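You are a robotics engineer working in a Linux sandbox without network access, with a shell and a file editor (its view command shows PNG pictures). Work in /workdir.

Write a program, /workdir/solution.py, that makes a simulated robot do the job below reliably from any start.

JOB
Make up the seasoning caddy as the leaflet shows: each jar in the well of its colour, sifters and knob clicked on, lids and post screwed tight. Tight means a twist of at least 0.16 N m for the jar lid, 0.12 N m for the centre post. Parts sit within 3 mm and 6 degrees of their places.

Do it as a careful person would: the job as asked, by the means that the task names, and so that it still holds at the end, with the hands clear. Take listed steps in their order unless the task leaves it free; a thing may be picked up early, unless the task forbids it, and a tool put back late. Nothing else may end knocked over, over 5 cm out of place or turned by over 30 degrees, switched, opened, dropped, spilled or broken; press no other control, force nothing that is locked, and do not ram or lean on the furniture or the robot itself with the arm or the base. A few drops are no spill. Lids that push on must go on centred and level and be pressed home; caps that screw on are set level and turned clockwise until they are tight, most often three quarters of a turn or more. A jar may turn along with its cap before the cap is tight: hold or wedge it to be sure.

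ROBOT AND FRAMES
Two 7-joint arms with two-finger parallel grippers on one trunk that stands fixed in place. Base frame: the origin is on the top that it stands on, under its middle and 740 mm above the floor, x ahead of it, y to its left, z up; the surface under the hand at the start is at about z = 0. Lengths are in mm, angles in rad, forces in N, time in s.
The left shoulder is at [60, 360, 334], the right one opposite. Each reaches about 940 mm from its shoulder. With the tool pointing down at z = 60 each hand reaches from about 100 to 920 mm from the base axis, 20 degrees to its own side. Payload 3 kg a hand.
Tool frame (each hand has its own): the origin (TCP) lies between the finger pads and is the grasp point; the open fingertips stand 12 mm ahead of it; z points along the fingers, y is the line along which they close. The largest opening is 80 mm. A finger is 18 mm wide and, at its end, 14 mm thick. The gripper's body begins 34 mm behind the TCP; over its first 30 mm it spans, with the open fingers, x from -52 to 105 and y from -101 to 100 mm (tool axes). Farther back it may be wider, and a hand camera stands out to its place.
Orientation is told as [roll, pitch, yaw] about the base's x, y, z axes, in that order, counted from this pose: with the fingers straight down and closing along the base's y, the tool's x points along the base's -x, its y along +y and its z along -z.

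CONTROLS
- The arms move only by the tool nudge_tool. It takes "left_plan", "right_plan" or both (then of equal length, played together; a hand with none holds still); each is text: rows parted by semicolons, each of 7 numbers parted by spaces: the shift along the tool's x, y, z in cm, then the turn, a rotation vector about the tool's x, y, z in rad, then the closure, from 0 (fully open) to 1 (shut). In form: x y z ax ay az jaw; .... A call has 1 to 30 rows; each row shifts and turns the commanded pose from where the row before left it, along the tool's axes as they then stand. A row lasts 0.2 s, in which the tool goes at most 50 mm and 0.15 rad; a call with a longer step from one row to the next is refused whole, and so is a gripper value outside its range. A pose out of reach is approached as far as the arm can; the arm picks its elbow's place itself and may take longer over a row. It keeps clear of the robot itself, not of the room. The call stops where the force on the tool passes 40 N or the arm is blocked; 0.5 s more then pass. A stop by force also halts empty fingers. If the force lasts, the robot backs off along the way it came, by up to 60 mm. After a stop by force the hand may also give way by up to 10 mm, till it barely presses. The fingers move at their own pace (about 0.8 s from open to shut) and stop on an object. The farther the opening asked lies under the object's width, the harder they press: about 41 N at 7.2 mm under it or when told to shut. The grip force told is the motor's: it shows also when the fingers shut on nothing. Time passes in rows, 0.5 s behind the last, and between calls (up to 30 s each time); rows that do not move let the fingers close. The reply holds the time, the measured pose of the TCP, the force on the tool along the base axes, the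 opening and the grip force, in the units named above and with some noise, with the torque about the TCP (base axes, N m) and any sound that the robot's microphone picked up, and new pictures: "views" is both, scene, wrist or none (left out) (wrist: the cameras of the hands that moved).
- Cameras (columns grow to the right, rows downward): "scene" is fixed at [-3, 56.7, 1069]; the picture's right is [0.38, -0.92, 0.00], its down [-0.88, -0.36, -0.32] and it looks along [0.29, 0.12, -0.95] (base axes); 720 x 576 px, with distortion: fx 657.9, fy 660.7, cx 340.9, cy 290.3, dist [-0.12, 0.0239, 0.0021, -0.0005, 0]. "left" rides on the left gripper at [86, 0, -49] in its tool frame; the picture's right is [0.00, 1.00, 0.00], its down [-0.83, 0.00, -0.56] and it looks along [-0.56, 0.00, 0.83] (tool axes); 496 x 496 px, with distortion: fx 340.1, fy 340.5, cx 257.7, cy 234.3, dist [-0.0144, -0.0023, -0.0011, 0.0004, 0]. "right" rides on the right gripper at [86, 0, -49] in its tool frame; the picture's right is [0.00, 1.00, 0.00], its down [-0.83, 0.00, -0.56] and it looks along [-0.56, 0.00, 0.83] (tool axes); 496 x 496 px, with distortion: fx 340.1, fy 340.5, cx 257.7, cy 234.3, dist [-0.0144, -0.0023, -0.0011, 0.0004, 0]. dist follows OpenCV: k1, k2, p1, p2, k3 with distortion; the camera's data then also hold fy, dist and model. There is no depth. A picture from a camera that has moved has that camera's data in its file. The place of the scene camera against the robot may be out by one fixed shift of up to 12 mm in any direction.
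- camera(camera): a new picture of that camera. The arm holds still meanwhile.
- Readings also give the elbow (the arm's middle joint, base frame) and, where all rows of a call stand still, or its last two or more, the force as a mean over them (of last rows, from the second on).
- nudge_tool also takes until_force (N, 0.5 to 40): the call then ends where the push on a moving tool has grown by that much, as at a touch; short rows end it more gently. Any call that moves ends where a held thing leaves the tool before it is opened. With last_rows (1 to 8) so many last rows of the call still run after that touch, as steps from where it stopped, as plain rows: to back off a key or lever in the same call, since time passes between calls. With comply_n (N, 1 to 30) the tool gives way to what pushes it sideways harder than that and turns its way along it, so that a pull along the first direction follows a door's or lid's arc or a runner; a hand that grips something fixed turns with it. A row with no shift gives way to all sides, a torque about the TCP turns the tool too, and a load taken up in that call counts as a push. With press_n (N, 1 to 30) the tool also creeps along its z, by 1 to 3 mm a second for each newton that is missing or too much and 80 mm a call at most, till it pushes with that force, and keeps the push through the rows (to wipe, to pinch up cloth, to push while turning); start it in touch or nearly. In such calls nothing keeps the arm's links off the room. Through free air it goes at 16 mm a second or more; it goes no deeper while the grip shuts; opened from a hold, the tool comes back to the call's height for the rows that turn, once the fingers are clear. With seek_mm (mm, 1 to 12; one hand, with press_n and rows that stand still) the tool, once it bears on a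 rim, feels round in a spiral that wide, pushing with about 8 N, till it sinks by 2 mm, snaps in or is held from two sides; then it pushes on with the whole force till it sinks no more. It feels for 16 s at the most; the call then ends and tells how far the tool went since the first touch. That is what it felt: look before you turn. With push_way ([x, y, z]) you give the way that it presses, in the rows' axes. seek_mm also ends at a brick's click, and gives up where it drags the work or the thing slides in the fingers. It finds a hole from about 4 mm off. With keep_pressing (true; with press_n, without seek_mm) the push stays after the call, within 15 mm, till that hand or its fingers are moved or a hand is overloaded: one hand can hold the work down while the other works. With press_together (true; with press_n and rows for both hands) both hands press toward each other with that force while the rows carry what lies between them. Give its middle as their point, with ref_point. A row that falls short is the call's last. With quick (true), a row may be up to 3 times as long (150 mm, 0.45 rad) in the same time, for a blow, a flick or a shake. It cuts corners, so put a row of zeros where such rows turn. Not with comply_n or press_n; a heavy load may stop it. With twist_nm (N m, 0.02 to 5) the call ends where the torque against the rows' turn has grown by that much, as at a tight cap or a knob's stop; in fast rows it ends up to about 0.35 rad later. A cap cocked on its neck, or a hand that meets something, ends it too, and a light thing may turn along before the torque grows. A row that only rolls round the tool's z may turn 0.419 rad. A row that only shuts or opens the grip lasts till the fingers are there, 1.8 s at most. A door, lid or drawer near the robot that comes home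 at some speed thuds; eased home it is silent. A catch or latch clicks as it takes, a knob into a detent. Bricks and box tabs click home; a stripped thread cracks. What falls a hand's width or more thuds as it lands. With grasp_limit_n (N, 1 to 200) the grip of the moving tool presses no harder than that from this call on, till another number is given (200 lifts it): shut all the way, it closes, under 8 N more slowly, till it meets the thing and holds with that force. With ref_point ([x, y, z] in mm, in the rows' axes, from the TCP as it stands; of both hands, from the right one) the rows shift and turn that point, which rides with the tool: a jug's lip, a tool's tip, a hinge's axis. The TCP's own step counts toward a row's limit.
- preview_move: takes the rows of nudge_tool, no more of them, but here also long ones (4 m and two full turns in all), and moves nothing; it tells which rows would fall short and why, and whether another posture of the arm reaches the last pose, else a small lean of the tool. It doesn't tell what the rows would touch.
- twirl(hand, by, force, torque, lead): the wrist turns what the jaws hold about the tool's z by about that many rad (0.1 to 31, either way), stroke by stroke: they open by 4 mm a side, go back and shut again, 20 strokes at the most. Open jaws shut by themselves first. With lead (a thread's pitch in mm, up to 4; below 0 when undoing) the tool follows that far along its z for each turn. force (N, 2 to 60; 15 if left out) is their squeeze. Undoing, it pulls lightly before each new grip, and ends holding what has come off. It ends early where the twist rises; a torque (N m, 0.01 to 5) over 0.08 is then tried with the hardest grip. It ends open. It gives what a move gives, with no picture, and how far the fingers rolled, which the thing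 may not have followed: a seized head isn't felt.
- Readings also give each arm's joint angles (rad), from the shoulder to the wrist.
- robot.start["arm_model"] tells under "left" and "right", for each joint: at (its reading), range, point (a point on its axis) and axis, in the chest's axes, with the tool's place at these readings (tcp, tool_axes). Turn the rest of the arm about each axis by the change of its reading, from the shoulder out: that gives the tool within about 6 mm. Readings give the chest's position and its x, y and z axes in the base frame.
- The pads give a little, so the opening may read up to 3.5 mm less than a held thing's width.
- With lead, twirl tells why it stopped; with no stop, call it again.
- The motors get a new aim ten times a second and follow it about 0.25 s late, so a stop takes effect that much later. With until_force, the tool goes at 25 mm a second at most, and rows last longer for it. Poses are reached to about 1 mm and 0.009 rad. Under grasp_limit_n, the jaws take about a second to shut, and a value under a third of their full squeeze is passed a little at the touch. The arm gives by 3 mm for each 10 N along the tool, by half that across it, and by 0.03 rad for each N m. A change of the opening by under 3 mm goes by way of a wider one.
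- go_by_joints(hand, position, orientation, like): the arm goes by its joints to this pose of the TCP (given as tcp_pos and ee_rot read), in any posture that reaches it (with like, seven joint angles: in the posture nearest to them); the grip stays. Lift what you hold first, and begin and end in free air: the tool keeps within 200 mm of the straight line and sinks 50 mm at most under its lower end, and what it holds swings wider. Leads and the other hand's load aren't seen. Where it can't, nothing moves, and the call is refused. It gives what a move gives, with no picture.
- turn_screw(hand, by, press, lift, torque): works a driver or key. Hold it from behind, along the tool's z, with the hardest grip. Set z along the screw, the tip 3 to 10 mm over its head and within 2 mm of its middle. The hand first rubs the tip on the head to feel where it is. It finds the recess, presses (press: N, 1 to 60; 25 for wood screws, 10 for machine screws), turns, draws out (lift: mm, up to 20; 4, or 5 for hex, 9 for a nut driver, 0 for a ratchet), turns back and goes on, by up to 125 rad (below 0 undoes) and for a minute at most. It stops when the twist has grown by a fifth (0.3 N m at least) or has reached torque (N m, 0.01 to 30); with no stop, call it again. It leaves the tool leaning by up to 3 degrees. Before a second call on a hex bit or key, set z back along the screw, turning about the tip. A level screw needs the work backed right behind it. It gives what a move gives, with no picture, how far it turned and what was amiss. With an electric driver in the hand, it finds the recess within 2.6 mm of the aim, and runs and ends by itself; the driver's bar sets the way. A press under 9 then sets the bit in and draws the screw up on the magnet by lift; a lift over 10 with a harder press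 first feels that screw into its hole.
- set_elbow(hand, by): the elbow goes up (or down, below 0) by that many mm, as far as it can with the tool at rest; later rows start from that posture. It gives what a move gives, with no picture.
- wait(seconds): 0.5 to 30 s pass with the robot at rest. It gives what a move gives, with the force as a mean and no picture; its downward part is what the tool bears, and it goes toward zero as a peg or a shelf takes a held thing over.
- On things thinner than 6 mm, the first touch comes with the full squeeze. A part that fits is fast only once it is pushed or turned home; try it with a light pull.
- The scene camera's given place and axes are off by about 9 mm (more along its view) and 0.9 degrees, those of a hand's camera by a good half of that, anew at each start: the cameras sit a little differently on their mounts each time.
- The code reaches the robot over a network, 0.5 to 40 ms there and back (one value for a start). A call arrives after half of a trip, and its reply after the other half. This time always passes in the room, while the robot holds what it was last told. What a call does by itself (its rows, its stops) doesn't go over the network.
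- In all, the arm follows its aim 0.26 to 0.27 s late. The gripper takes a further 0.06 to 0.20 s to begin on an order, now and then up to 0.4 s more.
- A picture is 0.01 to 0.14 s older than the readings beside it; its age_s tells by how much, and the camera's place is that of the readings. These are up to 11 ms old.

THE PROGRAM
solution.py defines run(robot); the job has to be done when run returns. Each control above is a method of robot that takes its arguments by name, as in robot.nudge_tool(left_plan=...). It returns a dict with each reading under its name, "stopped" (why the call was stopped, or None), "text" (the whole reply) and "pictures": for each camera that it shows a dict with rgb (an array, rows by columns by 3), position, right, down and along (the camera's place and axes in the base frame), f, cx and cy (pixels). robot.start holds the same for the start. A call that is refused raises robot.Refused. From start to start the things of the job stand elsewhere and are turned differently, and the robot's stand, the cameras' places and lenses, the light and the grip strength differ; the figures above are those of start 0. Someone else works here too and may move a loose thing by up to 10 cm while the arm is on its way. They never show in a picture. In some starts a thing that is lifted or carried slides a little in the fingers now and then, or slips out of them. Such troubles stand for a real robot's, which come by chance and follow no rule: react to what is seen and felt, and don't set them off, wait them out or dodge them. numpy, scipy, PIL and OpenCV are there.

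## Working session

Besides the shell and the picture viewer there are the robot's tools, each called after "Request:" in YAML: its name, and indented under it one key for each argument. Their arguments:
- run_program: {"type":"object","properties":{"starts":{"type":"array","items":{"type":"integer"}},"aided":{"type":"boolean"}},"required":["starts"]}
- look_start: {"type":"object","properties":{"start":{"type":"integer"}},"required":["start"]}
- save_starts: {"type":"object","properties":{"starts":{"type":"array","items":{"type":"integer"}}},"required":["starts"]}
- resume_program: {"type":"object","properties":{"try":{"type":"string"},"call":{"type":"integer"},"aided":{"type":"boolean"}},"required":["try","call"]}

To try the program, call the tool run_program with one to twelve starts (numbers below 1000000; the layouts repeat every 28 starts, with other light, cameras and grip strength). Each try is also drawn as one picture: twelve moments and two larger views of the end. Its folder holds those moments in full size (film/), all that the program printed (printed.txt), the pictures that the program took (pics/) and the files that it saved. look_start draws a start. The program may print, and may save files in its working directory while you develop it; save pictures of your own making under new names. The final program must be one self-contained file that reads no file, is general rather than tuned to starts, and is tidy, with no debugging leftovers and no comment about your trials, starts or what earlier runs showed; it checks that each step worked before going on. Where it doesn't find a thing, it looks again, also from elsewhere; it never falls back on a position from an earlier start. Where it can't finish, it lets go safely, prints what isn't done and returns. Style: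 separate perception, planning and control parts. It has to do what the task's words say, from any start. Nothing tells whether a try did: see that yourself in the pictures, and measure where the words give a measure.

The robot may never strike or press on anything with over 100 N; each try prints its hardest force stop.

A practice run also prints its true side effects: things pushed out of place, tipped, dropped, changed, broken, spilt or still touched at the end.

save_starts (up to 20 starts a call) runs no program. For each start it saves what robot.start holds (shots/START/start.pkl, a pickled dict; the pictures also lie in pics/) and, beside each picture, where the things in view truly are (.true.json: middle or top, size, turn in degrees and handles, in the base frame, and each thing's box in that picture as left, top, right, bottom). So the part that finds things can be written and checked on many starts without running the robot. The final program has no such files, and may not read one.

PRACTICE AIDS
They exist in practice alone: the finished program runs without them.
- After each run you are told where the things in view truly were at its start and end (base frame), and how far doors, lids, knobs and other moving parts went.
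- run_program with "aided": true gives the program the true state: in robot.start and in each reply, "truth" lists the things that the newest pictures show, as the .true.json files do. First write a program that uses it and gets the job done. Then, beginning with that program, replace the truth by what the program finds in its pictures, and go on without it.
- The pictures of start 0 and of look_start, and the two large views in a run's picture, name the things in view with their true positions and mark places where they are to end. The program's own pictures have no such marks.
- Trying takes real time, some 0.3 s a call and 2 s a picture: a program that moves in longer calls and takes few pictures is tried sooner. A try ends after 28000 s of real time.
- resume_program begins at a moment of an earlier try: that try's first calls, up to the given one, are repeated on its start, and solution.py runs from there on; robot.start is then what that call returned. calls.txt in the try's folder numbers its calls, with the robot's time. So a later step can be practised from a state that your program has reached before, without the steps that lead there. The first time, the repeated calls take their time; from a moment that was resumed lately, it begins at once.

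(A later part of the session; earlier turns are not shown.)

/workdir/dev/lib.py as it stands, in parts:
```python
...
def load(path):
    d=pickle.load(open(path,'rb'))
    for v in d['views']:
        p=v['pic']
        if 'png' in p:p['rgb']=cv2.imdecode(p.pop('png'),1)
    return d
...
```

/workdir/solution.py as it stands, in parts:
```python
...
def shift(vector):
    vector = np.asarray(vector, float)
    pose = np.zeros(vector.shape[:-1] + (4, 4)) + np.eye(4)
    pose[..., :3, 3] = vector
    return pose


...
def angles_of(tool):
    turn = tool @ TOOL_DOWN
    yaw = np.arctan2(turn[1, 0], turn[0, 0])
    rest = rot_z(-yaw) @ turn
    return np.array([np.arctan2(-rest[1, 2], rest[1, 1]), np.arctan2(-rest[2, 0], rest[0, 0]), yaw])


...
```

View /workdir/m217.png

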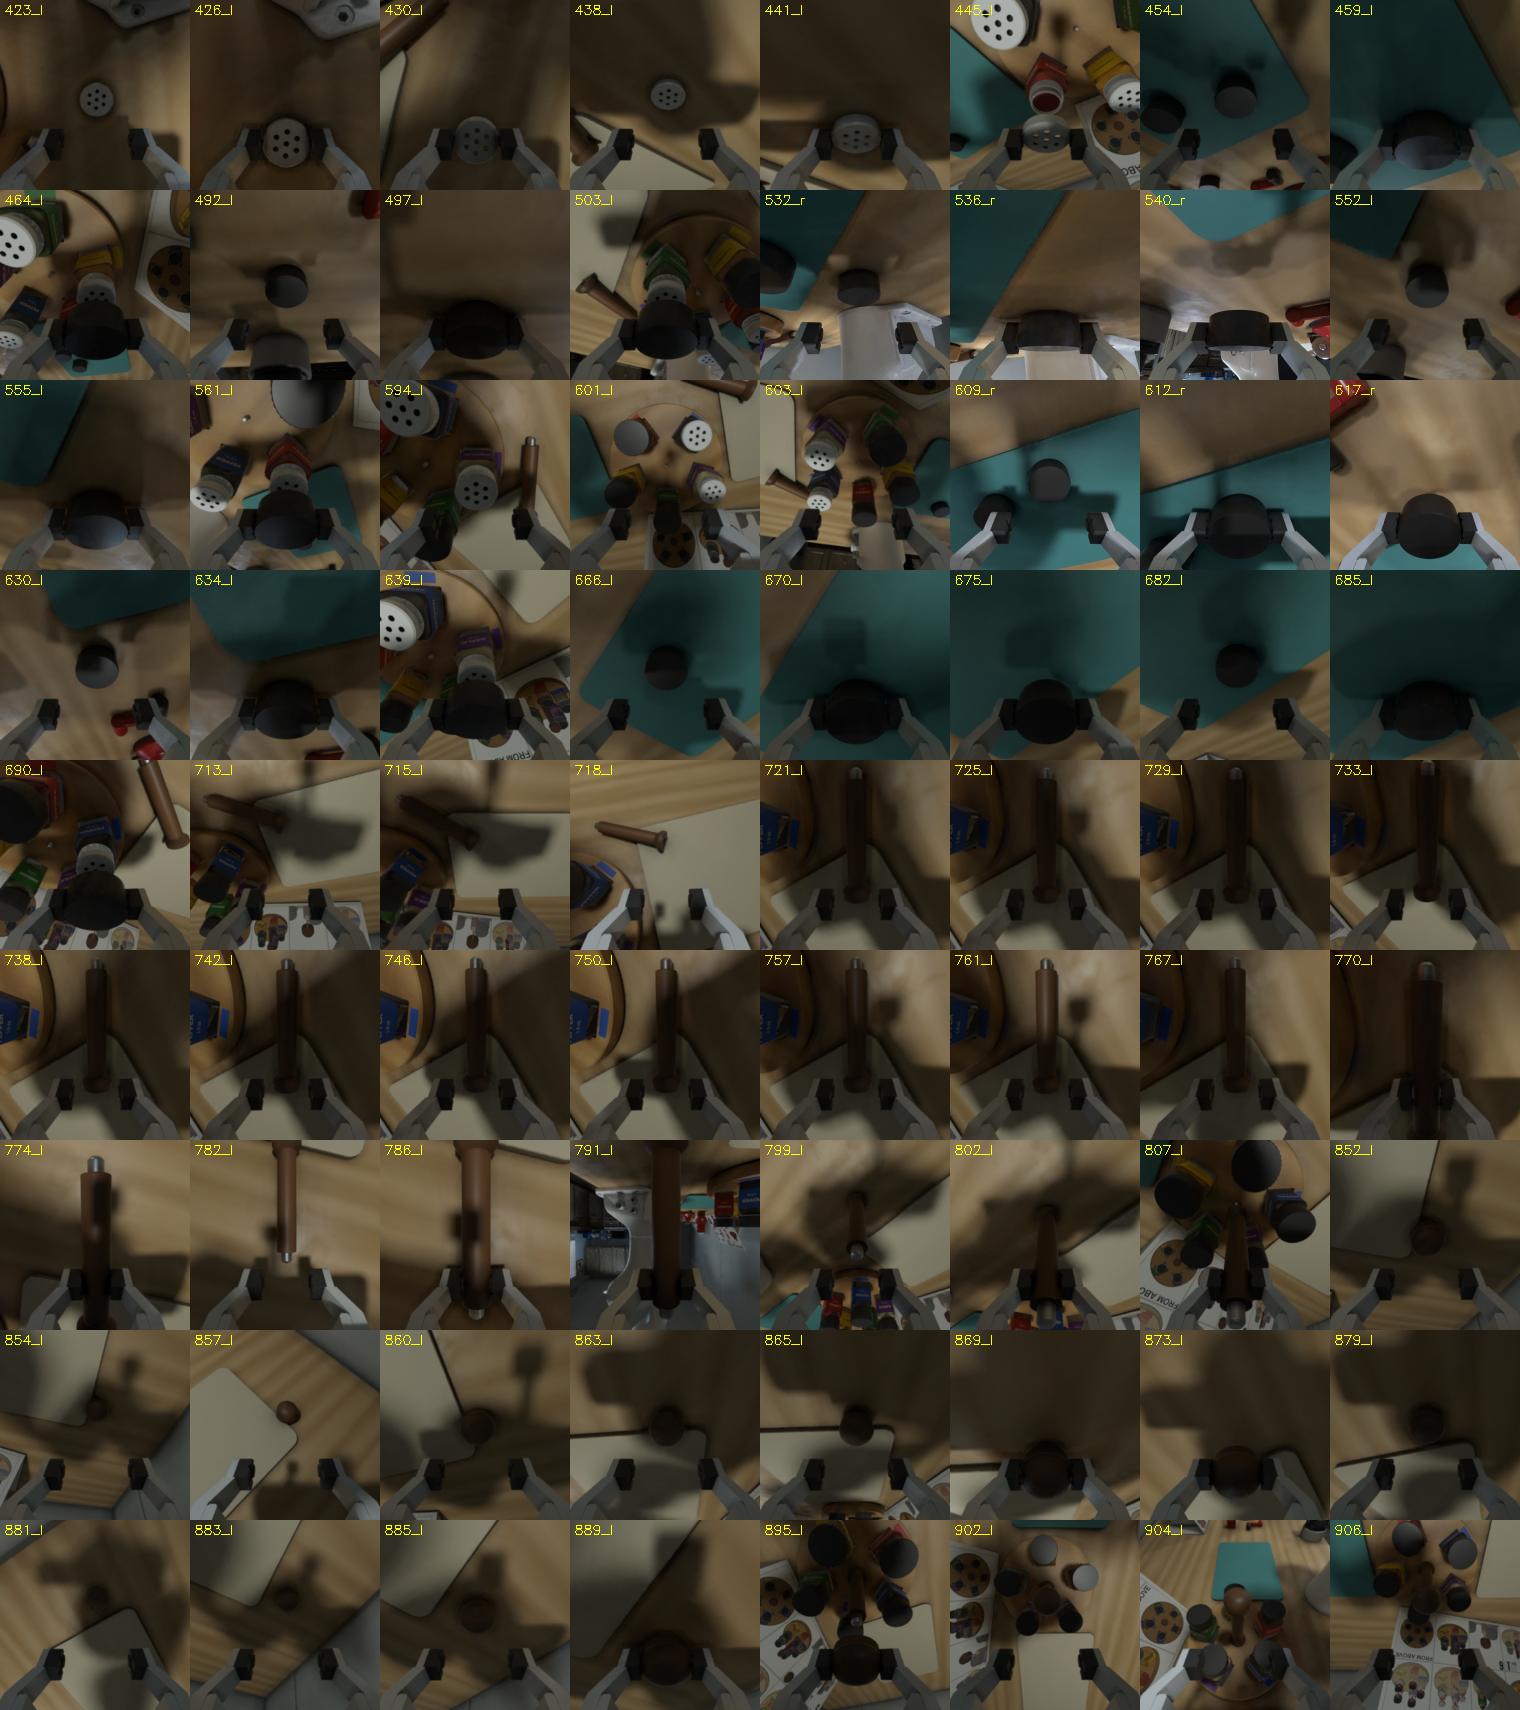

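```bash
cd /workdir && cat src/s4b_plan.py
```

```text
# ======================================================================================================
# Planning: grasps, and which part goes where next
# ======================================================================================================

WIDTH = {"jar": 43.6, "sifter": 38.0, "lid": 46.0, "post": 21.3, "knob": 37.2}          # between the pads
OPENING = {kind: width + 15 for kind, width in WIDTH.items()}
GRASP_HEIGHTS = {"jar": (70, 50, 30, 18), "sifter": (14,), "lid": (15,), "post": (112, 80, 45), "knob": (19,)}
APPROACH, HOVER = 55.0, 42.0                # the hand comes from so far along its fingers; a load from so high
UPRIGHT_REACH = (312.0, 755.0)              # from a shoulder's axis, where the hand works well pointing down


class Grasp(NamedTuple):
    """A way to hold a part across its y axis: the TCP's z in its frame, the hand's tilt, the TCP's x."""
    height: float
    tilt: float
    aside: float = 0.0

    @property
    def tool(self):
        return shift([self.aside, 0, self.height]) @ rot_y(self.tilt) @ TOOL_DOWN


@lru_cache
def grasps_of(name, style):
    """The grasps of a part that leave it clear of the gripper's body.

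    Styles: "fitting" for its seat; "wide" and "low" to stand it up; "across" to leave it lying; "foot" if it
    is upside down.  Low grasps and those across may be off the middle.
    """
    kind = name.split()[-1]
    shape, heights = SHAPES[name], GRASP_HEIGHTS[kind]
    heights, tilts = {
        "fitting": (heights[:1], np.array([0] if kind in ("sifter", "lid") else [0, 1, -1, 2, -2]) * 0.2),
        "wide": (heights[:1], np.arange(-5, 6) * 0.2),
        "low": (heights, np.arange(-8, 9) * 0.15),
        "across": (heights, [way * (np.pi / 2 + 0.2 * step) for way in (1, -1) for step in range(-5, 6)]),
        "foot": ([shape.height - heights[0]], np.pi + np.arange(-4, 5) * 0.2)}[style]
    asides = np.array([0, 1, -1] if style in ("low", "across") else [0]) * (12.0 if shape.square else 6.0)
    grasps = [Grasp(*way) for way in product(heights, tilts, asides)]
    return [grasp for grasp in grasps if place(inverse(grasp.tool), shape.cloud)[:, 2].min() > -31]


def opening_for(part):
    """How wide the fingers come to a part; a lying jar may be rolled on to a corner."""
    return OPENING[part.kind] + 7 * (part.lies and part.shape.square)


def fingertips(tools, opening):
    return place(tools, grid([-9, 9], np.array([-12, 0, 0, 12]) + np.array([-1, -1, 1, 1]) * opening / 2, [12]))


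def clear_of_floor(tools, part):
    """Tool poses lifted until the open fingertips stay above what the part lies on."""
    lowest = fingertips(tools, opening_for(part))[..., 2].min(-1)
    return shift(np.maximum(0, max(part.floor, 0) + 1 - lowest)[..., None] * UP) @ tools


def beyond_reach(points, hands=HANDS):
    """By how much places lie outside the rings in which the hands work pointing down, or in the other arm's lee."""
    beyond = []
    for hand in hands:
        reach, other = (spot[..., :2] - SHOULDER[hand][:2] for spot in (points, SHOULDER[other_hand(hand)]))
        radius = length(reach)
        passing = length(reach * np.clip(reach @ other / radius ** 2, 0, 1)[..., None] - other)
        beyond.append(np.max([UPRIGHT_REACH[0] - radius, radius - UPRIGHT_REACH[1], 275 - passing], 0))
    return np.maximum(0, np.min(beyond, 0))


@dataclass(eq=False)
class Hold:
    """One hand at a part that rests somewhere."""
    hand: str
    grasp: Grasp
    pose: np.ndarray            # the part's, turned by its symmetry to suit the grasp
    tool: np.ndarray
    joints: np.ndarray
    approach: np.ndarray        # the posture drawn back along the fingers
    exit: list                  # the shifts that take the part out of its place
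    hover: np.ndarray           # the posture at their end
    cost: float

    def cost_after(self, other):
        return self.cost + 0.2 * abs(self.joints - other.joints).max()


@dataclass(eq=False)
class Move:
    """A part to pick up, and where it is to go: a seat, a spot on the table, or (with no puts) the other hand."""
    part: Part
    pick: Hold
    puts: list = ()             # the holds that would do at the goal, the best first
    seat: Seat = None

    @property
    def cost(self):
        return self.pick.cost + sum(put.cost_after(self.pick) for put in self.puts[:1])


def cheapest(options):
    return min(options, key=lambda option: option.cost, default=None)


def paired(part, picks, puts, seat=None):
    moves = [Move(part, pick, sorted((put for put in puts if put.grasp == pick.grasp),
                                     key=lambda put: put.cost_after(pick)), seat) for pick in picks]
    return [move for move in moves if move.puts]


def way_out(room, joints, tool, part, cramped):
    """The shifts that free a gripped part, and the posture at their end; a cramped one may first go aside."""
    rise = HOVER * UP
    asides = place(rot_z(np.arange(8) * TURN / 8), np.array([[55, 0, BOARD + 2]]))[:, 0] if cramped else []
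    for shifts in [[rise]] + [[aside, rise] for aside in sorted(asides, key=lambda aside: aside @ tool[:3, 2])]:
        motions = np.eye(4)[None]
        for offset in shifts:
            motions = np.concatenate([motions, straight(motions[-1], offset)])
        gaps = room.gap(carry_balls(motions, part.balls()))
        if gaps.min() > min(gaps[0] - 3, 0):
            path = room.free_path(joints, motions[1:] @ tool, WIDTH[part.kind])
            if len(path) == len(motions) - 1:
                return shifts, path[-1]
    return None


def fingertip_poses(points):
    """Tool poses, turned and tilted in many ways, that have the lowest edge of the shut fingers at these points."""
    yaw, tilt = grid(np.arange(16) * TURN / 16, [0, 0.3, 0.6, 0.8, 1.0]).T
    turns = rot_z(yaw) @ rot_y(tilt) @ TOOL_DOWN @ shift(-np.c_[-9 * np.sign(tilt), 0 * tilt, 12 + 0 * tilt])
    return (shift(points)[:, None] @ turns).reshape(-1, 4, 4)


def pushing_poses(part, way, floor):
    """Tool poses from which the shut fingers, and they alone, meet a part when they go this way."""
    cloud, across = part.cloud(), np.cross(UP, way)
    ahead, beside = np.array([way, across]) @ (cloud - part.middle).T
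    level = np.r_[part.middle[:2], floor + min(part.shape.height / 3, 8)]
    asides = [-16, 0, 16] if part.lies and part.shape.square else [0]
    tips = [level + (ahead[abs(beside - aside) < 8].min() - back) * way + aside * across
            for aside, back in product(asides, (8, 16, 24))]
    tools = fingertip_poses(np.array(tips))
    balls = carry_balls(shift(14 * way) @ tools, hand_balls(0))
    gaps = cKDTree(cloud).query(balls[..., :3], distance_upper_bound=40)[0] - balls[..., 3]
    return tools[(gaps[:, :len(HAND_BALLS)].min(1) > 0) & (gaps[:, len(HAND_BALLS):].min(1) < -3)]


def dragging_poses(part, way):
    """Tool poses from which the shut fingers, let down on a low part, take it along this way.

    They bear on a flat top, or reach over the crest of a lying post.
    """
    axis, above = part.pose[:3, 2], np.r_[part.middle[:2], part.cloud()[:, 2].max() + 5]
    if part.kind == "post" and part.lies and abs(axis @ way) < 0.5:
        tools = fingertip_poses(above - 6 * (way + UP) + np.outer([0, -20, 20], axis))
        return tools[(tools[:, :3, 2] @ way < -0.5) & (abs(tools[:, :3, 1] @ axis) > 0.88)]
    offsets = {"lid": [0], "sifter": [0], "jar": [0, -20, 12] if part.lies else []}.get(part.kind, [])
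    tools = fingertip_poses(above + np.outer(offsets, axis))
    return tools[tools[:, 2, 2] > -0.99]


class Planner:
    """Chooses holds and moves for one arm at a time; the other one waits in its rest posture."""

    def __init__(self, scene, joints_of):
        self.scene, self.joints_of = scene, joints_of
        self.rest = dict.fromkeys(HANDS)
        self.barred = {hand: [] for hand in HANDS}      # postures that have not worked out

    def room(self, hand, without=(), other_joints=None, cramped=None):
        """The room for one arm.  It has smaller margins round a cramped part, and no wall where that lies."""
        other_joints = self.rest[other_hand(hand)] if other_joints is None else other_joints
        walls, margins = self.scene.walls, ()
        if cramped:
            walls = np.r_[np.maximum(walls[:2], cramped.cloud()[:, :2].max(0)) + 9, walls[2]]
            margins = (8, self.scene.floors_near(cramped.middle, 110).max())
        return Room(hand, self.scene.points(without), walls, other_joints, self.barred[hand], *margins)

    def holds(self, hand, part, grasps, without, near=None, each=2, cramped=False):
        """The best ways, `each` for every grasp, in which a hand can be at a part and take it away.

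        A cramped jar may be met askew.
        """
        if length(part.middle - SHOULDER[hand]) > 1020:
            return []
        room, opening = self.room(hand, without, cramped=cramped and part), opening_for(part)
        if part.shape.square:
            ways = grid(np.arange(4) * TURN / 4, [0, 0.3, -0.3] if cramped else [0], range(len(grasps)))
        else:
            level_y, count = np.arctan2(part.pose[2, 1], part.pose[2, 0]), 64 if cramped and not part.lies else 24
            ways = grid(level_y + np.arange(count) * TURN / count, [0], range(len(grasps)))
        turns, skews, indices = ways[:, 0], ways[:, 1], ways[:, 2].astype(int)
        poses = part.pose @ rot_z(turns)
        exact = poses @ rot_z(skews) @ np.array([grasp.tool for grasp in grasps])[indices]
        tools = clear_of_floor(exact, part)
        lift = (tools - exact)[:, 2, 3]
        usable = np.flatnonzero((lift < (4.5 if part.kind == "sifter" else 8)) & (tools[:, 2, 2] < -0.35))
        gaps = room.hand_gap(tools[usable, None] @ shift(-UP * np.linspace(0, APPROACH, 4)[:, None]), opening).min(1)
        usable, gaps = usable[gaps > 1.5], gaps[gaps > 1.5]
        tips = fingertips(tools, opening)
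        on_board = tips[..., 2] < self.scene.table.lookup(ndimage.maximum_filter(self.scene.floor, 3), tips)
        costs, postures = room.best_postures(tools[usable], near)
        heights, tilts, asides = np.array(grasps)[indices].T
        unsure = 6 * on_board.mean(1) + lift / 4 + 10 * abs(skews) + 3 * (asides != 0)
        unsure += 20 * abs(tilts) * (part.floor > CADDY_TOP - 5) + np.maximum(0, part.shape.height / 3 - heights) / 5
        costs += np.maximum(0, 14 - gaps) / 4 + (unsure + 5 * (1 + tools[:, 2, 2]) + 8 * abs(tools[:, 2, 1]))[usable]
        found = []
        for cost, joints, i in sorted(zip(costs, postures, usable), key=lambda option: option[0]):
            grasp, tool = grasps[indices[i]], tools[i]
            if np.isfinite(cost) and sum(hold.grasp == grasp for hold in found) < each and len(found) < 16:
                back = room.free_path(joints, straight(tool, -APPROACH * tool[:3, 2]), opening)
                out = len(back) == 4 and way_out(room, joints, tool, part, cramped)
                if out:
                    found.append(Hold(hand, grasp, poses[i], tool, joints, back[-1], *out, cost + len(out[0])))
        return found

    def picks(self, hand, part, style, ignoring=(), **manner):
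        without = self.scene.pile(part) + list(ignoring)
        return self.holds(hand, part, grasps_of(part.name, style), without, self.joints_of(hand), **manner)

    def seat_holds(self, hand, seat):
        return self.holds(hand, Part(seat.name, seat.pose), grasps_of(seat.name, "fitting"), seat.base.stack(), each=4)

    def middle_in_reach(self):
        """Whether a hand that points straight down can fit the post."""
        seat, = seats_for("post", self.scene.parts)
        return any(hold.grasp.tilt == 0 for hand in HANDS for hold in self.seat_holds(hand, seat))

    def direct_moves(self, part, puts, ignoring=()):
        """The moves of a level part straight to a seat; `puts` maps a hand and a seat to its holds there."""
        moves = []
        for hand in HANDS if part.stands else ():
            seats = [seat for other, seat in puts if other == hand and seat.name == part.name]
            picks = self.picks(hand, part, "fitting", ignoring, each=3) if seats else []
            moves += [move for seat in seats for move in paired(part, picks, puts[hand, seat], seat)]
        return moves

    def spots(self, part, hand, room_needed, shunned):
        """Free spots, the handiest first, where a hand may leave a part."""
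        spots, room = self.scene.free_spots([part])
        cost = (beyond_reach(spots, [hand]) / 60 + beyond_reach(spots) / 20 - np.minimum(room, 110) / 40
                + length(spots - part.middle) / 500 + np.maximum(0, spots[:, 0] - 450) / 100
                + np.maximum(0, 290 - length(spots - shunned[:, None])).sum(0) / 50)
        usable = (room > room_needed) & (beyond_reach(spots) < 30)
        chosen = []
        for spot in spots[usable][np.argsort(cost[usable])]:
            if len(chosen) < 14 and all(length(spot - other) > 90 for other in chosen):
                chosen.append(spot)
        return chosen

    def table_holds(self, hand, part, grasps, useful=lambda there: True, upright=True, shunned=()):
        """Holds that leave a part on a free spot of the table where it is of use; upright, or leaning as it does.

        A squat part is left leaning so little that it rights itself.
        """
        poses = rot_z(np.arange(3 if part.shape.square else 1) * np.pi / 6)
        if not upright:
            squat = part.shape.height < 50 and not part.upturned
            left = Part(part.name, rot_y(min(lean(part.pose), 0.55))) if squat else part
            poses = rot_z(np.arange(8) * TURN / 8) @ shift(-np.r_[left.middle[:2], left.floor]) @ left.pose
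        room_needed = 95 if part.lies and not upright else 56
        for spot in self.spots(part, hand, room_needed, np.array([self.scene.caddy.middle, *shunned])):
            found = []
            for there in (Part(part.name, pose) for pose in shift(spot) @ poses):
                holds = self.holds(hand, there, grasps, [part])
                found += holds if holds and useful(Part(part.name, at_rest(there))) else []
            if found:
                return found
        return []

    def relocation(self, part, useful=lambda there: True, shunned=()):
        """A move that stands an ill-placed part on a useful spot, or is a first step to that."""
        if part.upturned:
            return cheapest([Move(part, pick) for hand in HANDS for pick in self.picks(hand, part, "foot")])

        def can_be_stood_up(there):
            return any(self.picks(hand, there, "wide", [part]) for hand in HANDS)

        as_it_is = [] if part.stands else [("across" if part.lies else "low", False)]
        for style, upright in [("wide", True), ("low", True)] + as_it_is:
            moves = []
            for hand in HANDS:
                picks = self.picks(hand, part, style, cramped=style != "wide")
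                if picks:
                    puts = self.table_holds(hand, part, sorted({pick.grasp for pick in picks}),
                                            can_be_stood_up if style == "across" else useful, upright, shunned)
                    moves += paired(part, picks, puts)
            if moves:
                return cheapest(moves)
        return None

    def clearance(self, part):
        """A move that takes away a loose neighbour which keeps the hands from a part."""
        near = [other for other in self.scene.parts if other is not part and not other.base
                and other.kind != "caddy" and length(other.middle - part.middle) < 200]
        styles = ("foot",) if part.pose[2, 2] < -0.5 else ("low", "across")

        def ways(ignoring):
            return sum(len(self.picks(*way, ignoring, cramped=True)) for way in product(HANDS, [part], styles))

        as_it_is = ways(())
        for blockers in [[other] for other in near] + [near]:
            if ways(blockers) > as_it_is:
                moves = filter(None, (self.relocation(other, shunned=[part.middle]) for other in blockers))
                return cheapest(moves)
        return None

    def next_move(self, puts):
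        """The best move of a loose part towards one of these seats, or None.  Those on the caddy come first."""
        loose = [part for name in sorted({seat.name for _, seat in puts}) for part in self.scene.loose(name)]
        in_the_way = [part for part in loose if self.scene.over_caddy(part.middle)]
        return self.move_of(in_the_way, puts) or self.move_of([p for p in loose if p not in in_the_way], puts)

    def move_of(self, parts, puts):
        """The best move of one of these parts: to a seat, else to a better spot, else that of a neighbour."""
        move = cheapest([move for part in parts for move in self.direct_moves(part, puts)])
        for part in parts:
            move = move or self.relocation(part, partial(self.direct_moves, puts=puts, ignoring=[part]))
        for part in parts:
            move = move or self.clearance(part)
        return move

    def ways_off(self, part):
        """Free ways over the table, as rows of motions, that take a part out of its corner; the best first."""
        room, ways = self.room(HANDS[0], [part], cramped=part), []
        style = "across" if part.lies else "foot" if part.upturned else "wide"
        for angle in np.arange(16) * TURN / 16:
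            motions = shift(np.arange(0, 166, 15)[:, None] * [np.cos(angle), np.sin(angle), 0])
            floors = self.scene.table.lookup(self.scene.floor, place(motions, part.cloud())).max(1)
            gaps, middles = room.gap(carry_balls(motions, part.balls())), place(motions, part.middle[None])[:, 0]
            free = (floors <= floors[0]) & (gaps > min(gaps[0] - 3, 15)) & (middles[:, 0] > min(middles[0, 0] - 1, 40))
            openness = np.minimum(STAND_TREE.query(middles)[0], (room.walls[:2] - middles[:, :2]).min(1) + 60)
            for end in {min(end, np.argmin(np.r_[free, False]) - 1) for end in (4, 7, 11)} - {-1, 0, 1}:
                there = Part(part.name, motions[end] @ part.pose)
                in_reach = any(self.picks(hand, there, style, [part], each=1) for hand in HANDS)
                ways.append((openness[end] - openness[0] + in_reach * (200 - 8 * end), motions[:end + 1]))
        return [motions for worth, motions in sorted(ways, key=lambda way: -way[0]) if worth > 25]

    def shove(self, part):
        """A hold from which the shut fingers can drag or push a part that no hand can grip out of its corner."""
        floor = self.scene.floors_near(part.middle, 60).max()
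        rooms = {hand: [self.room(hand, without, cramped=part) for without in ([part], ())] for hand in HANDS}
        ways = self.ways_off(part)
        for motions, drag in [*product(ways, [True]), *product(ways, [False])]:
            holds, offset = [], motions[-1, :3, 3]
            poses = dragging_poses(part, unit(offset)) if drag else pushing_poses(part, unit(offset), floor)
            for hand, (room, beside) in rooms.items():
                tools = poses[(beside.hand_gap(poses, 0) > 2.5) & (room.hand_gap(motions[-1] @ poses, 0) > 2.5)]
                costs, postures = beside.best_postures(tools, self.joints_of(hand))
                costs += 12 * abs(tools[:, 2, 2] + 0.9)
                for i in np.argsort(costs)[:min(np.isfinite(costs).sum(), 6)]:
                    back = straight(np.eye(4), -APPROACH * tools[i, :3, 2])
                    before = beside.free_path(postures[i], back @ tools[i], 0)
                    after = room.free_path(postures[i], np.concatenate([motions, back @ motions[-1]]) @ tools[i], 0)
                    if len(before) == 4 and len(after) == len(motions) + 4:
                        holds.append(Hold(hand, None, part.pose, tools[i], postures[i], before[-1], [offset],
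                                          after[-1], costs[i]))
            if holds:
                return cheapest(holds)
        return None

    def handover(self, giver, name, grasp):
        """Where the other hand can take a part that is held by its foot: the postures of giver and taker."""
        taker, opening = other_hand(giver), OPENING[name.split()[-1]]
        x, y, z, yaw, slant, roll = self.scene.rng.uniform([260, -260, 380, -1.1, -0.5, 0],
                                                           [520, 100, 560, 1.1, 0.5, TURN], (2500, 6)).T
        towards_taker = rot_z(yaw) @ rot_x(np.sign(SHOULDER[giver][1]) * np.pi / 2 + slant)
        poses = shift(np.c_[x, y, z]) @ towards_taker @ rot_z(roll)
        tools = {giver: poses @ grasp, taker: poses @ rot_z(np.pi / 2) @ grasps_of(name, "fitting")[0].tool}
        rooms = {hand: Room(hand, self.scene.points(), self.scene.walls, None, self.barred[hand]) for hand in HANDS}
        costs, joints = zip(*[rooms[hand].best_postures(tools[hand]) for hand in (giver, taker)])
        for i in np.argsort(sum(costs))[:min(np.isfinite(sum(costs)).sum(), 60)]:
            tool, beside_giver = tools[taker][i], self.room(taker, (), joints[0][i])
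            path = rooms[taker].free_path(joints[1][i], straight(tool, -90 * tool[:3, 2]), opening)
            if len(path) == 4 and beside_giver.arm_gap(path[-1]) > 0:
                return joints[0][i], path[-1]
        raise Trouble(f"the hands cannot meet to turn the {name} over")

    def free_turn(self, hand, part, way):
        """How far the hand can turn about a mounted part's axis from where it is, clockwise if `way` is -1."""
        room, joints = self.room(hand, part.stack()), self.joints_of(hand)
        tools = about(part.middle, rot_z(way * np.arange(1, 31) * 0.1)) @ room.arm.tool(joints)
        wrist_folded = room.free_path(joints, tools, OPENING[part.kind] + 5)[:, 5] < USUAL_RANGE[5, 0]
        return max(0.1 * np.argmax(np.r_[wrist_folded, True]) - 0.1, 0)

    def caddy_shifts(self):
        """Straight shifts of the caddy through free room that bring its middle within reach, and no shift."""
        scene, centre = self.scene, self.scene.caddy.pose[:2, 3]
        things = np.r_[scene.points(scene.pile(scene.caddy)), STAND]
        tree = cKDTree(np.r_[things[things[:, 2] < 120], scene.table.cells[scene.floor.ravel() > 0]][:, :2])
        shifts = grid(np.arange(-120, 121, 8), np.arange(-120, 121, 8))
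        gaps = tree.query(centre + np.linspace(0, 1, 6)[:, None, None] * shifts)[0] - scene.caddy.shape.half_width
        free = gaps.min(0) > min(gaps[0, 0] - 1, 8)
        cost = beyond_reach(centre + shifts) + length(shifts) / 5 + np.maximum(0, 20 - gaps[-1]) / 2
        return [np.zeros(3)] + [np.r_[offset, 0] for offset in shifts[free][np.argsort(cost[free])[:7:3]]]

    def caddy_move(self, seats):
        """A way to turn and shift the caddy, by a jar without a lid, so that more of these seats come in reach.

        Returns the jar, the hold on it and the motions (base frame) to go through, or None.
        """
        caddy, places = self.scene.caddy, np.array([seat.pose[:3, 3] for seat in seats])
        places = np.r_[places, [caddy.pose[:3, 3]] * 2]
        carried = self.scene.pile(caddy)
        lidded = [part.stack()[-2] for part in carried if part.kind == "lid"]

        def worth(motions):
            beyond = beyond_reach(place(motions, places))
            return (beyond == 0).sum(-1) - np.minimum(beyond, 150).sum(-1) / 400

        ways = []
        for offset, way in product(self.caddy_shifts(), (1, -1)):
            turns = about(caddy.pose[:3, 3] + offset, rot_z(way * np.arange(0.1, 3.5, 0.1))) @ shift(offset)
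            motions = np.concatenate([straight(np.eye(4), offset, int(length(offset) / 10) + 1), turns])
            idle = length(place(motions, places) - places).max(1) < 30
            ways.append((motions, np.where(idle, -np.inf, worth(motions) - np.arange(len(motions)) / 100)))
        best, option = worth(np.eye(4)) - 0.05, None
        for hand, jar in product(HANDS, [part for part in carried if part.kind == "jar" and part not in lidded]):
            room = self.room(hand, carried)
            for hold, (motions, values) in product(self.picks(hand, jar, "fitting", each=4), ways):
                values = values - hold.cost / 30
                if values.max() > best:
                    path = room.free_path(hold.joints, motions[:values.argmax() + 1] @ hold.tool, OPENING["jar"])
                    for end in np.argsort(-values[:len(path)])[:4]:
                        tool = motions[end] @ hold.tool
                        away = room.free_path(path[end], straight(tool, -APPROACH * tool[:3, 2]), OPENING["jar"])
                        if values[end] > best and len(away) == 4:
                            best, option = values[end], (jar, hold, motions[:end + 1])
        return option
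```

```bash
cd /workdir && cat > dev/poses.py <<'EOF'
import sys,glob,json,os,numpy as np
import importlib.util
sp=importlib.util.spec_from_file_location('S','/workdir/solution.py');S=importlib.util.module_from_spec(sp);sys.modules['S']=S;sp.loader.exec_module(S)
M=np.eye(4);M[:3,0]=[0,1,0];M[:3,1]=[-0.8264,0,-0.5631];M[:3,2]=[-0.5631,0,0.8264];M[:3,3]=[86,0,-49]
def tool(p):
    j=json.load(open(p));C=np.eye(4);C[:3,0]=j['right'];C[:3,1]=j['down'];C[:3,2]=j['along'];C[:3,3]=j['position']
    return C@np.linalg.inv(M)
if __name__=='__main__':
    f=sys.argv[1];a=int(sys.argv[2]);b=int(sys.argv[3])
    for p in sorted(glob.glob(f'/workdir/runs/{f}/pics/*.json'),key=lambda p:int(os.path.basename(p).split('_')[0])):
        n=int(os.path.basename(p).split('_')[0])
        if a<=n<=b and 'scene' not in p and 'true' not in p:
            T=tool(p);G=T@S.shift(S.UP*S.APPROACH)
            print(os.path.basename(p),T[:3,3].round(1),S.angles_of(T).round(2),'goal',G[:3,3].round(1))
EOF
python -m dev.poses 049_start217 713 800; sed -n 660,725p runs/049_start217/calls.txt | tr '\n' ';'
```

```text
713_left.json [250.  690.9 174.8] [-0.   -0.   -0.24] goal [250.1 690.7 119.8]
715_left.json [222.9 690.  159.1] [-0. -0.  0.] goal [223.1 690.  104.1]
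718_left.json [340.  666.7 127.8] [-0.    0.9  -0.26] goal [298.3 677.7  93.8]
721_left.json [221.5 667.3  75.8] [-0.27  0.27  0.92] goal [225.  647.2  24.8]
725_left.json [221.5 667.6  75.7] [-0.27  0.28  0.93] goal [224.7 647.2  24.7]
729_left.json [220.6 665.7  76.3] [-0.27  0.25  0.94] goal [224.6 646.5  24.9]
733_left.json [217.3 659.   74.8] [-0.26  0.1   0.98] goal [226.3 646.5  22. ]
738_left.json [222.  667.9  76.2] [-0.27  0.28  0.93] goal [225.1 647.5  25.2]
742_left.json [220.8 666.1  76.8] [-0.27  0.26  0.94] goal [224.7 646.6  25.6]
746_left.json [221.  667.5  76.6] [-0.27  0.26  0.94] goal [224.6 648.   25.3]
750_left.json [220.6 667.   76.7] [-0.27  0.26  0.94] goal [224.3 647.4  25.5]
757_left.json [221.5 667.   76.3] [-0.27  0.26  0.93] goal [225.1 647.3  25.1]
761_left.json [221.3 666.8  75.8] [-0.27  0.27  0.93] goal [224.6 646.7  24.7]
767_left.json [235.2 662.2  77.5] [0.   0.31 1.03] goal [226.3 647.8  25.1]
770_left.json [226.3 645.6  25.5] [-0.    0.28  1.04] goal [218.8 632.6 -27.4]
774_left.json [153.8 717.7  65.4] [0.   0.32 0.25] goal [137.3 713.5  13.1]
782_left.json [ 56.9 693.2  59.6] [ 0.01  0.65 -2.89] goal [ 89.4 701.2  15.9]
786_left.json [ 89.9 701.5  15.2] [ 0.    0.62 -2.9 ] goal [120.8 709.1 -29.7]
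791_left.json [131.9 711.8 153.8] [-0.01 -1.   -1.56] goal [131.7 665.5 124.1]
799_left.json [131.9 711.1 166.7] [ 0.    0.   -0.78] goal [131.8 711.3 111.7]
660 1187.8 s go_by_joints;661 1189.5 s go_by_joints;662 1189.5 s camera;663 1193.2 s go_by_joints;664 1194.8 s go_by_joints;665 1194.8 s camera;666 1198.3 s nudge_tool;667 1200.2 s nudge_tool;668 1203.2 s go_by_joints;669 1203.2 s camera;670 1207.0 s nudge_tool;671 1208.9 s nudge_tool;672 1213.3 s go_by_joints;673 1213.3 s camera;674 1216.9 s nudge_tool;675 1218.9 s nudge_tool;676 1222.7 s go_by_joints;677 1222.7 s camera;678 1225.8 s nudge_tool;679 1227.8 s nudge_tool;680 1231.7 s go_by_joints;681 1231.7 s camera;682 1235.5 s nudge_tool;683 1237.4 s nudge_tool;684 1241.2 s go_by_joints;685 1241.3 s camera;686 1244.7 s nudge_tool;687 1246.6 s nudge_tool;688 1250.2 s go_by_joints;689 1250.2 s camera;690 1253.9 s nudge_tool;691 1255.8 s nudge_tool;692 1259.4 s go_by_joints;693 1259.4 s camera;694 1263.0 s nudge_tool;695 1265.0 s nudge_tool;696 1270.8 s go_by_joints;697 1273.1 s go_by_joints;698 1275.0 s go_by_joints;699 1276.8 s go_by_joints;700 1276.8 s camera;701 1280.5 s nudge_tool;702 1282.4 s nudge_tool;703 1285.6 s go_by_joints;704 1285.6 s camera;705 1289.1 s nudge_tool;706 1291.0 s nudge_tool;707 1295.2 s go_by_joints;708 1296.6 s go_by_joints;709 1296.6 s camera;710 1300.5 s nudge_tool;711 1301.4 s nudge_tool;712 1301.4 s camera;713 1302.8 s nudge_tool;714 1304.1 s go_by_joints;715 1305.5 s go_by_joints;716 1305.5 s camera;717 1306.4 s go_by_joints;718 1307.2 s go_by_joints;719 1311.6 s nudge_tool;720 1312.6 s nudge_tool;721 1314.1 s nudge_tool;722 1317.5 s go_by_joints;723 1319.4 s go_by_joints;724 1319.4 s camera;725 1323.2 s nudge_tool;
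```

```bash
cd /workdir && python -m dev.some 049_start215 24 112 m215.png; python -m dev.poses 049_start215 60 900 | cut -c1-70 | paste - - ; grep -n "BOARD" src/*.py | head
```

```text
121
062_right.json [ 523.1 -220.8   92.9] [ 0.    0.   -0.79] goal [ 523.1	066_right.json [ 522.6 -214.2   93.1] [0.   0.   1.04] goal [ 522.5 -2
072_left.json [366.3  10.6 151.4] [ 0.   0.6 -0. ] goal [335.2  10.8 1	074_left.json [286.6  23.7 160.4] [-0.   -0.   -0.53] goal [286.6  23.
078_left.json [ 341.9 -106.5   95.7] [-0.01  1.2  -1.31] goal [328.5 -	082_left.json [ 282.4 -207.4   83.1] [ 0.    0.6  -0.52] goal [ 255.5 
085_left.json [ 238.7 -183.2  101.4] [-0.   -0.   -0.78] goal [ 238.8 	089_left.json [ 233.  -182.5  100.9] [ 0.    0.01 -2.62] goal [ 233.3 
095_left.json [274.8 201.6 128. ] [ 0.   0.4 -0.5] goal [256.1 211.9  	099_left.json [255.4 213.6  78.1] [ 0.    0.4  -0.52] goal [236.8 224.
103_left.json [238.1   9.8 122.1] [ 0.    0.4  -1.57] goal [238.2  31.	116_left.json [150.4 497.3 110.1] [0.   0.75 0.55] goal [118.3 477.8  
120_left.json [118.4 477.4  69.3] [-0.    0.74  0.55] goal [ 86.6 458.	128_left.json [379.8 432.2 119.8] [-0.    0.75 -0.  ] goal [342.3 432.
136_left.json [390.6 432.1 131.8] [-0.   0.2 -0. ] goal [379.6 432.1  	138_left.json [395.1 427.6 161.8] [ 0.    0.3  -0.26] goal [379.4 432.
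142_left.json [380.6 310.6  96. ] [ 0.    1.2  -1.57] goal [380.6 361.	145_left.json [383.  432.4 131.1] [-0.    0.21  0.02] goal [371.8 432.
149_left.json [372.3 432.2  77.8] [0.   0.2  0.02] goal [361.6 432.1  	154_left.json [287.9  77.7 122.3] [0.   0.2  0.32] goal [277.4  74.3  
165_left.json [482.3 360.   82.1] [ 0.32 -0.35 -2.68] goal [473.8 336.	169_left.json [482.8 359.8  81.9] [ 0.32 -0.35 -2.67] goal [474.4 336.
174_left.json [483.  359.3  82.2] [ 0.32 -0.35 -2.67] goal [474.7 335.	177_left.json [474.2 335.9  34.6] [ 0.32 -0.35 -2.68] goal [466.  312.
182_left.json [398.9 349.9 100. ] [-0.    1.2   0.52] goal [354.4 324.	190_left.json [393.1 334.4 131.9] [ 0.    0.2  -1.04] goal [387.7 344.
192_left.json [387.  342.4 132.6] [ 0.    0.   -0.89] goal [387.  342.	195_left.json [387.5 341.8  78.2] [ 0.    0.   -0.86] goal [387.5 341.
201_left.json [368.1 -32.6 121.6] [-0.   -0.   -0.63] goal [368.  -32.	210_left.json [259.8 447.3 123.3] [-0.    0.6   0.93] goal [241.3 422.
213_left.json [241.1 421.1  77.1] [0.   0.6  0.95] goal [222.9 395.9  	217_left.json [363.7 432.  120.4] [-0.    0.6   0.52] goal [336.9 416.
225_left.json [373.6 436.9 131.6] [0.   0.2  0.53] goal [364.  431.5  	228_left.json [365.1 432.   77.6] [0.   0.2  0.51] goal [355.5 426.7  
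234_left.json [367.7  52.3 122.4] [ 0.    0.2  -0.94] goal [361.5  61.	246_right.json [115.4 207.4 118.1] [ 0.   -0.45  1.78] goal [110.3 230
249_right.json [111.  230.3  68.3] [-0.   -0.45  1.8 ] goal [105.7 253	253_right.json [347.3 303.4 118.1] [ 0.   -0.45  0.52] goal [368.  315
262_right.json [357.1 309.2 130.5] [-0.    0.2   0.53] goal [347.7 303	264_right.json [363.9 308.1 161.3] [0.   0.3  0.26] goal [348.1 304.  
266_right.json [373.  297.5 160.2] [-0.    0.    2.88] goal [373.1 297	268_right.json [357.8 306.5 129.9] [-0.   -0.2  -2.94] goal [347.1 304
272_right.json [346.3 304.3  76.1] [ 0.   -0.19 -2.94] goal [335.9 302	277_right.json [287.6 -58.2 120.7] [-0.   -0.2   2.83] goal [277.4 -54
290_right.json [ 412.7 -499.1   67.7] [ 0.   -0.    1.89] goal [ 412.7	293_right.json [ 413.6 -499.1   12. ] [-0.    0.    1.89] goal [ 413.9
299_right.json [368.   52.4 154.1] [-0.    0.   -2.52] goal [368.   52	314_left.json [ 235.8 -181.1   76.5] [0.   0.   0.06] goal [ 235.7 -18
317_left.json [ 236.1 -181.4   22. ] [-0.   -0.01  0.06] goal [ 236.5 	321_left.json [367.9 -31.5 154.5] [0.   0.   0.42] goal [367.7 -31.4  
331_right.json [ 521.6 -247.4   64.3] [ 0.   -0.45  1.61] goal [ 520.6	334_right.json [ 520.6 -223.2   14.2] [-0.01 -0.45  1.6 ] goal [ 520.2
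341_right.json [361.7 290.5  64.6] [-0.   -0.45  1.31] goal [367.9 313	349_right.json [364.1 295.9  75.7] [-0.    0.    1.31] goal [364.2 295
352_right.json [364.2 295.8  20.4] [-0.    0.    1.31] goal [364.2 295	356_right.json [287.6  78.5 154. ] [-0.    0.    0.58] goal [287.5  78
368_left.json [  51.6 -193.9   67.5] [ 0.   -0.3  -1.72] goal [  49.4 	372_left.json [  49.7 -210.5   15.2] [ 0.   -0.3  -1.72] goal [  47.5 
378_left.json [371.7 296.9  64.4] [-0.   -0.3  -3.14] goal [355.6 296.	387_right.json [371.1 295.5  75.8] [ 0.    0.   -0.26] goal [371.  295
390_right.json [371.4 296.2  21. ] [ 0.   -0.   -0.26] goal [371.6 296	395_right.json [236.7   9.6 153.5] [ 0.    0.   -0.27] goal [236.6   9
402_right.json [138.5  51.7  64.9] [ 0.    0.4  -0.06] goal [117.   52	405_right.json [117.7  53.1  14.2] [ 0.    0.4  -0.06] goal [ 96.3  54
411_right.json [347.3 303.9  64.8] [-0.    0.4  -0.26] goal [326.6 309	420_right.json [347.4 304.2  75.6] [-0.    0.    0.52] goal [347.3 303
423_right.json [347.  304.7  20.1] [ 0.   -0.    0.52] goal [347.1 304	427_right.json [286.8 -58.3 153.6] [-0.   -0.   -0.58] goal [286.9 -58
443_left.json [ 345.  -225.    78.2] [ 0.    0.   -0.19] goal [ 344.9 	446_left.json [ 345.1 -225.5   22.4] [ 0.    0.   -0.19] goal [ 345.1 
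450_left.json [288.9 -58.  145.8] [-0.   0.   0.2] goal [288.8 -58.   	475_right.json [ 404.6 -367.8   77.2] [ 0.   -0.   -0.01] goal [ 404.6
478_right.json [ 404.6 -368.5   21.3] [ 0.   -0.   -0.01] goal [ 404.6	483_right.json [366.  -31.9 145. ] [-0.    0.    0.94] goal [366.1 -31
511_right.json [ 297.2 -335.3   73. ] [0.   0.4  0.06] goal [ 275.8 -3	514_right.json [ 276.5 -335.9   22.5] [-0.    0.4   0.05] goal [ 255.1
518_right.json [ 371.4 -351.5   64.3] [ 0.    0.4  -0.53] goal [ 353. 	530_left.json [ 372.1 -351.9   78.1] [-0.   -0.    1.57] goal [ 372.3 
533_left.json [ 370.8 -350.7   21.6] [0.01 0.01 1.56] goal [ 370.5 -35	539_left.json [238.    9.3 145.6] [-0.    0.    2.34] goal [238.3   9.
569_left.json [ 122.3 -196.6   68. ] [ 0.   -0.2  -2.08] goal [ 117.1 	572_left.json [ 118.3 -206.6   14.8] [ 0.   -0.2  -2.08] goal [ 113.2 
577_left.json [ 347.9 -335.9   64.4] [ 0.   -0.2  -1.31] goal [ 350.9 	588_left.json [ 348.3 -335.9   77.2] [0.   0.   1.31] goal [ 348.3 -33
591_left.json [ 347.6 -336.7   23.4] [0.   0.   1.31] goal [ 347.5 -33	596_left.json [367.8  51.8 145.7] [-0.   -0.   -0.68] goal [367.9  51.
618_left.json [ 402.7 -211.4   71.8] [-0.1  -0.44 -0.25] goal [ 423.7 	622_left.json [ 423.9 -222.3   21.2] [-0.1  -0.43 -0.25] goal [ 444.6 
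627_left.json [ 332.8 -297.3   71.2] [ 0.   -0.43 -0.78] goal [ 349.  	636_left.json [ 332.4 -296.7   77.6] [-0.    0.    1.44] goal [ 332.4 
639_left.json [ 327.3 -295.7   22.4] [-0.    0.    1.44] goal [ 327.3 	644_left.json [287.7  78.2 145.8] [-0.    0.   -0.73] goal [287.5  78.
671_right.json [237.1 285.2 169.4] [-0.   -0.4   2.59] goal [218.9 296	674_right.json [220.1 297.5 118.7] [ 0.   -0.4   2.59] goal [201.9 308
680_right.json [309.2   9.8 180.5] [-0.   -0.4   3.14] goal [287.9   9	729_right.json [126.  132.6  73.8] [ 0.    0.   -0.87] goal [126.  132
732_right.json [126.2 132.2  17. ] [ 0.    0.   -0.87] goal [126.2 132	737_right.json [309.2  10.  213.4] [-0.    0.    1.05] goal [309.4   9
744_right.json [308.7   8.9 265.6] [-0.   -0.    1.05] goal [308.9   8	746_right.json [386.2   9.9 229. ] [0.01 0.9  0.  ] goal [343.2  10.1 
748_right.json [308.   10.8 264.9] [ 0.    0.   -0.52] goal [308.1  11	
src/s2c_table.py:7:BOARD = 8.0                                 # thickness of the cutting boards
src/s2c_table.py:18:        self.cells = grid(self.XS, self.YS, [BOARD / 2])
src/s2c_table.py:48:        return BOARD * mask
src/s2e_scene.py:112:            cells[self.over_caddy(cells, 4), 2] = CADDY_TOP - BOARD / 2
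src/s3_arm.py:173:    def __init__(self, hand, points, walls, other_joints, barred=(), link_berth=20.0, floor=BOARD):
src/s4b_plan.py:114:    asides = place(rot_z(np.arange(8) * TURN / 8), np.array([[55, 0, BOARD + 2]]))[:, 0] if cramped else []
```

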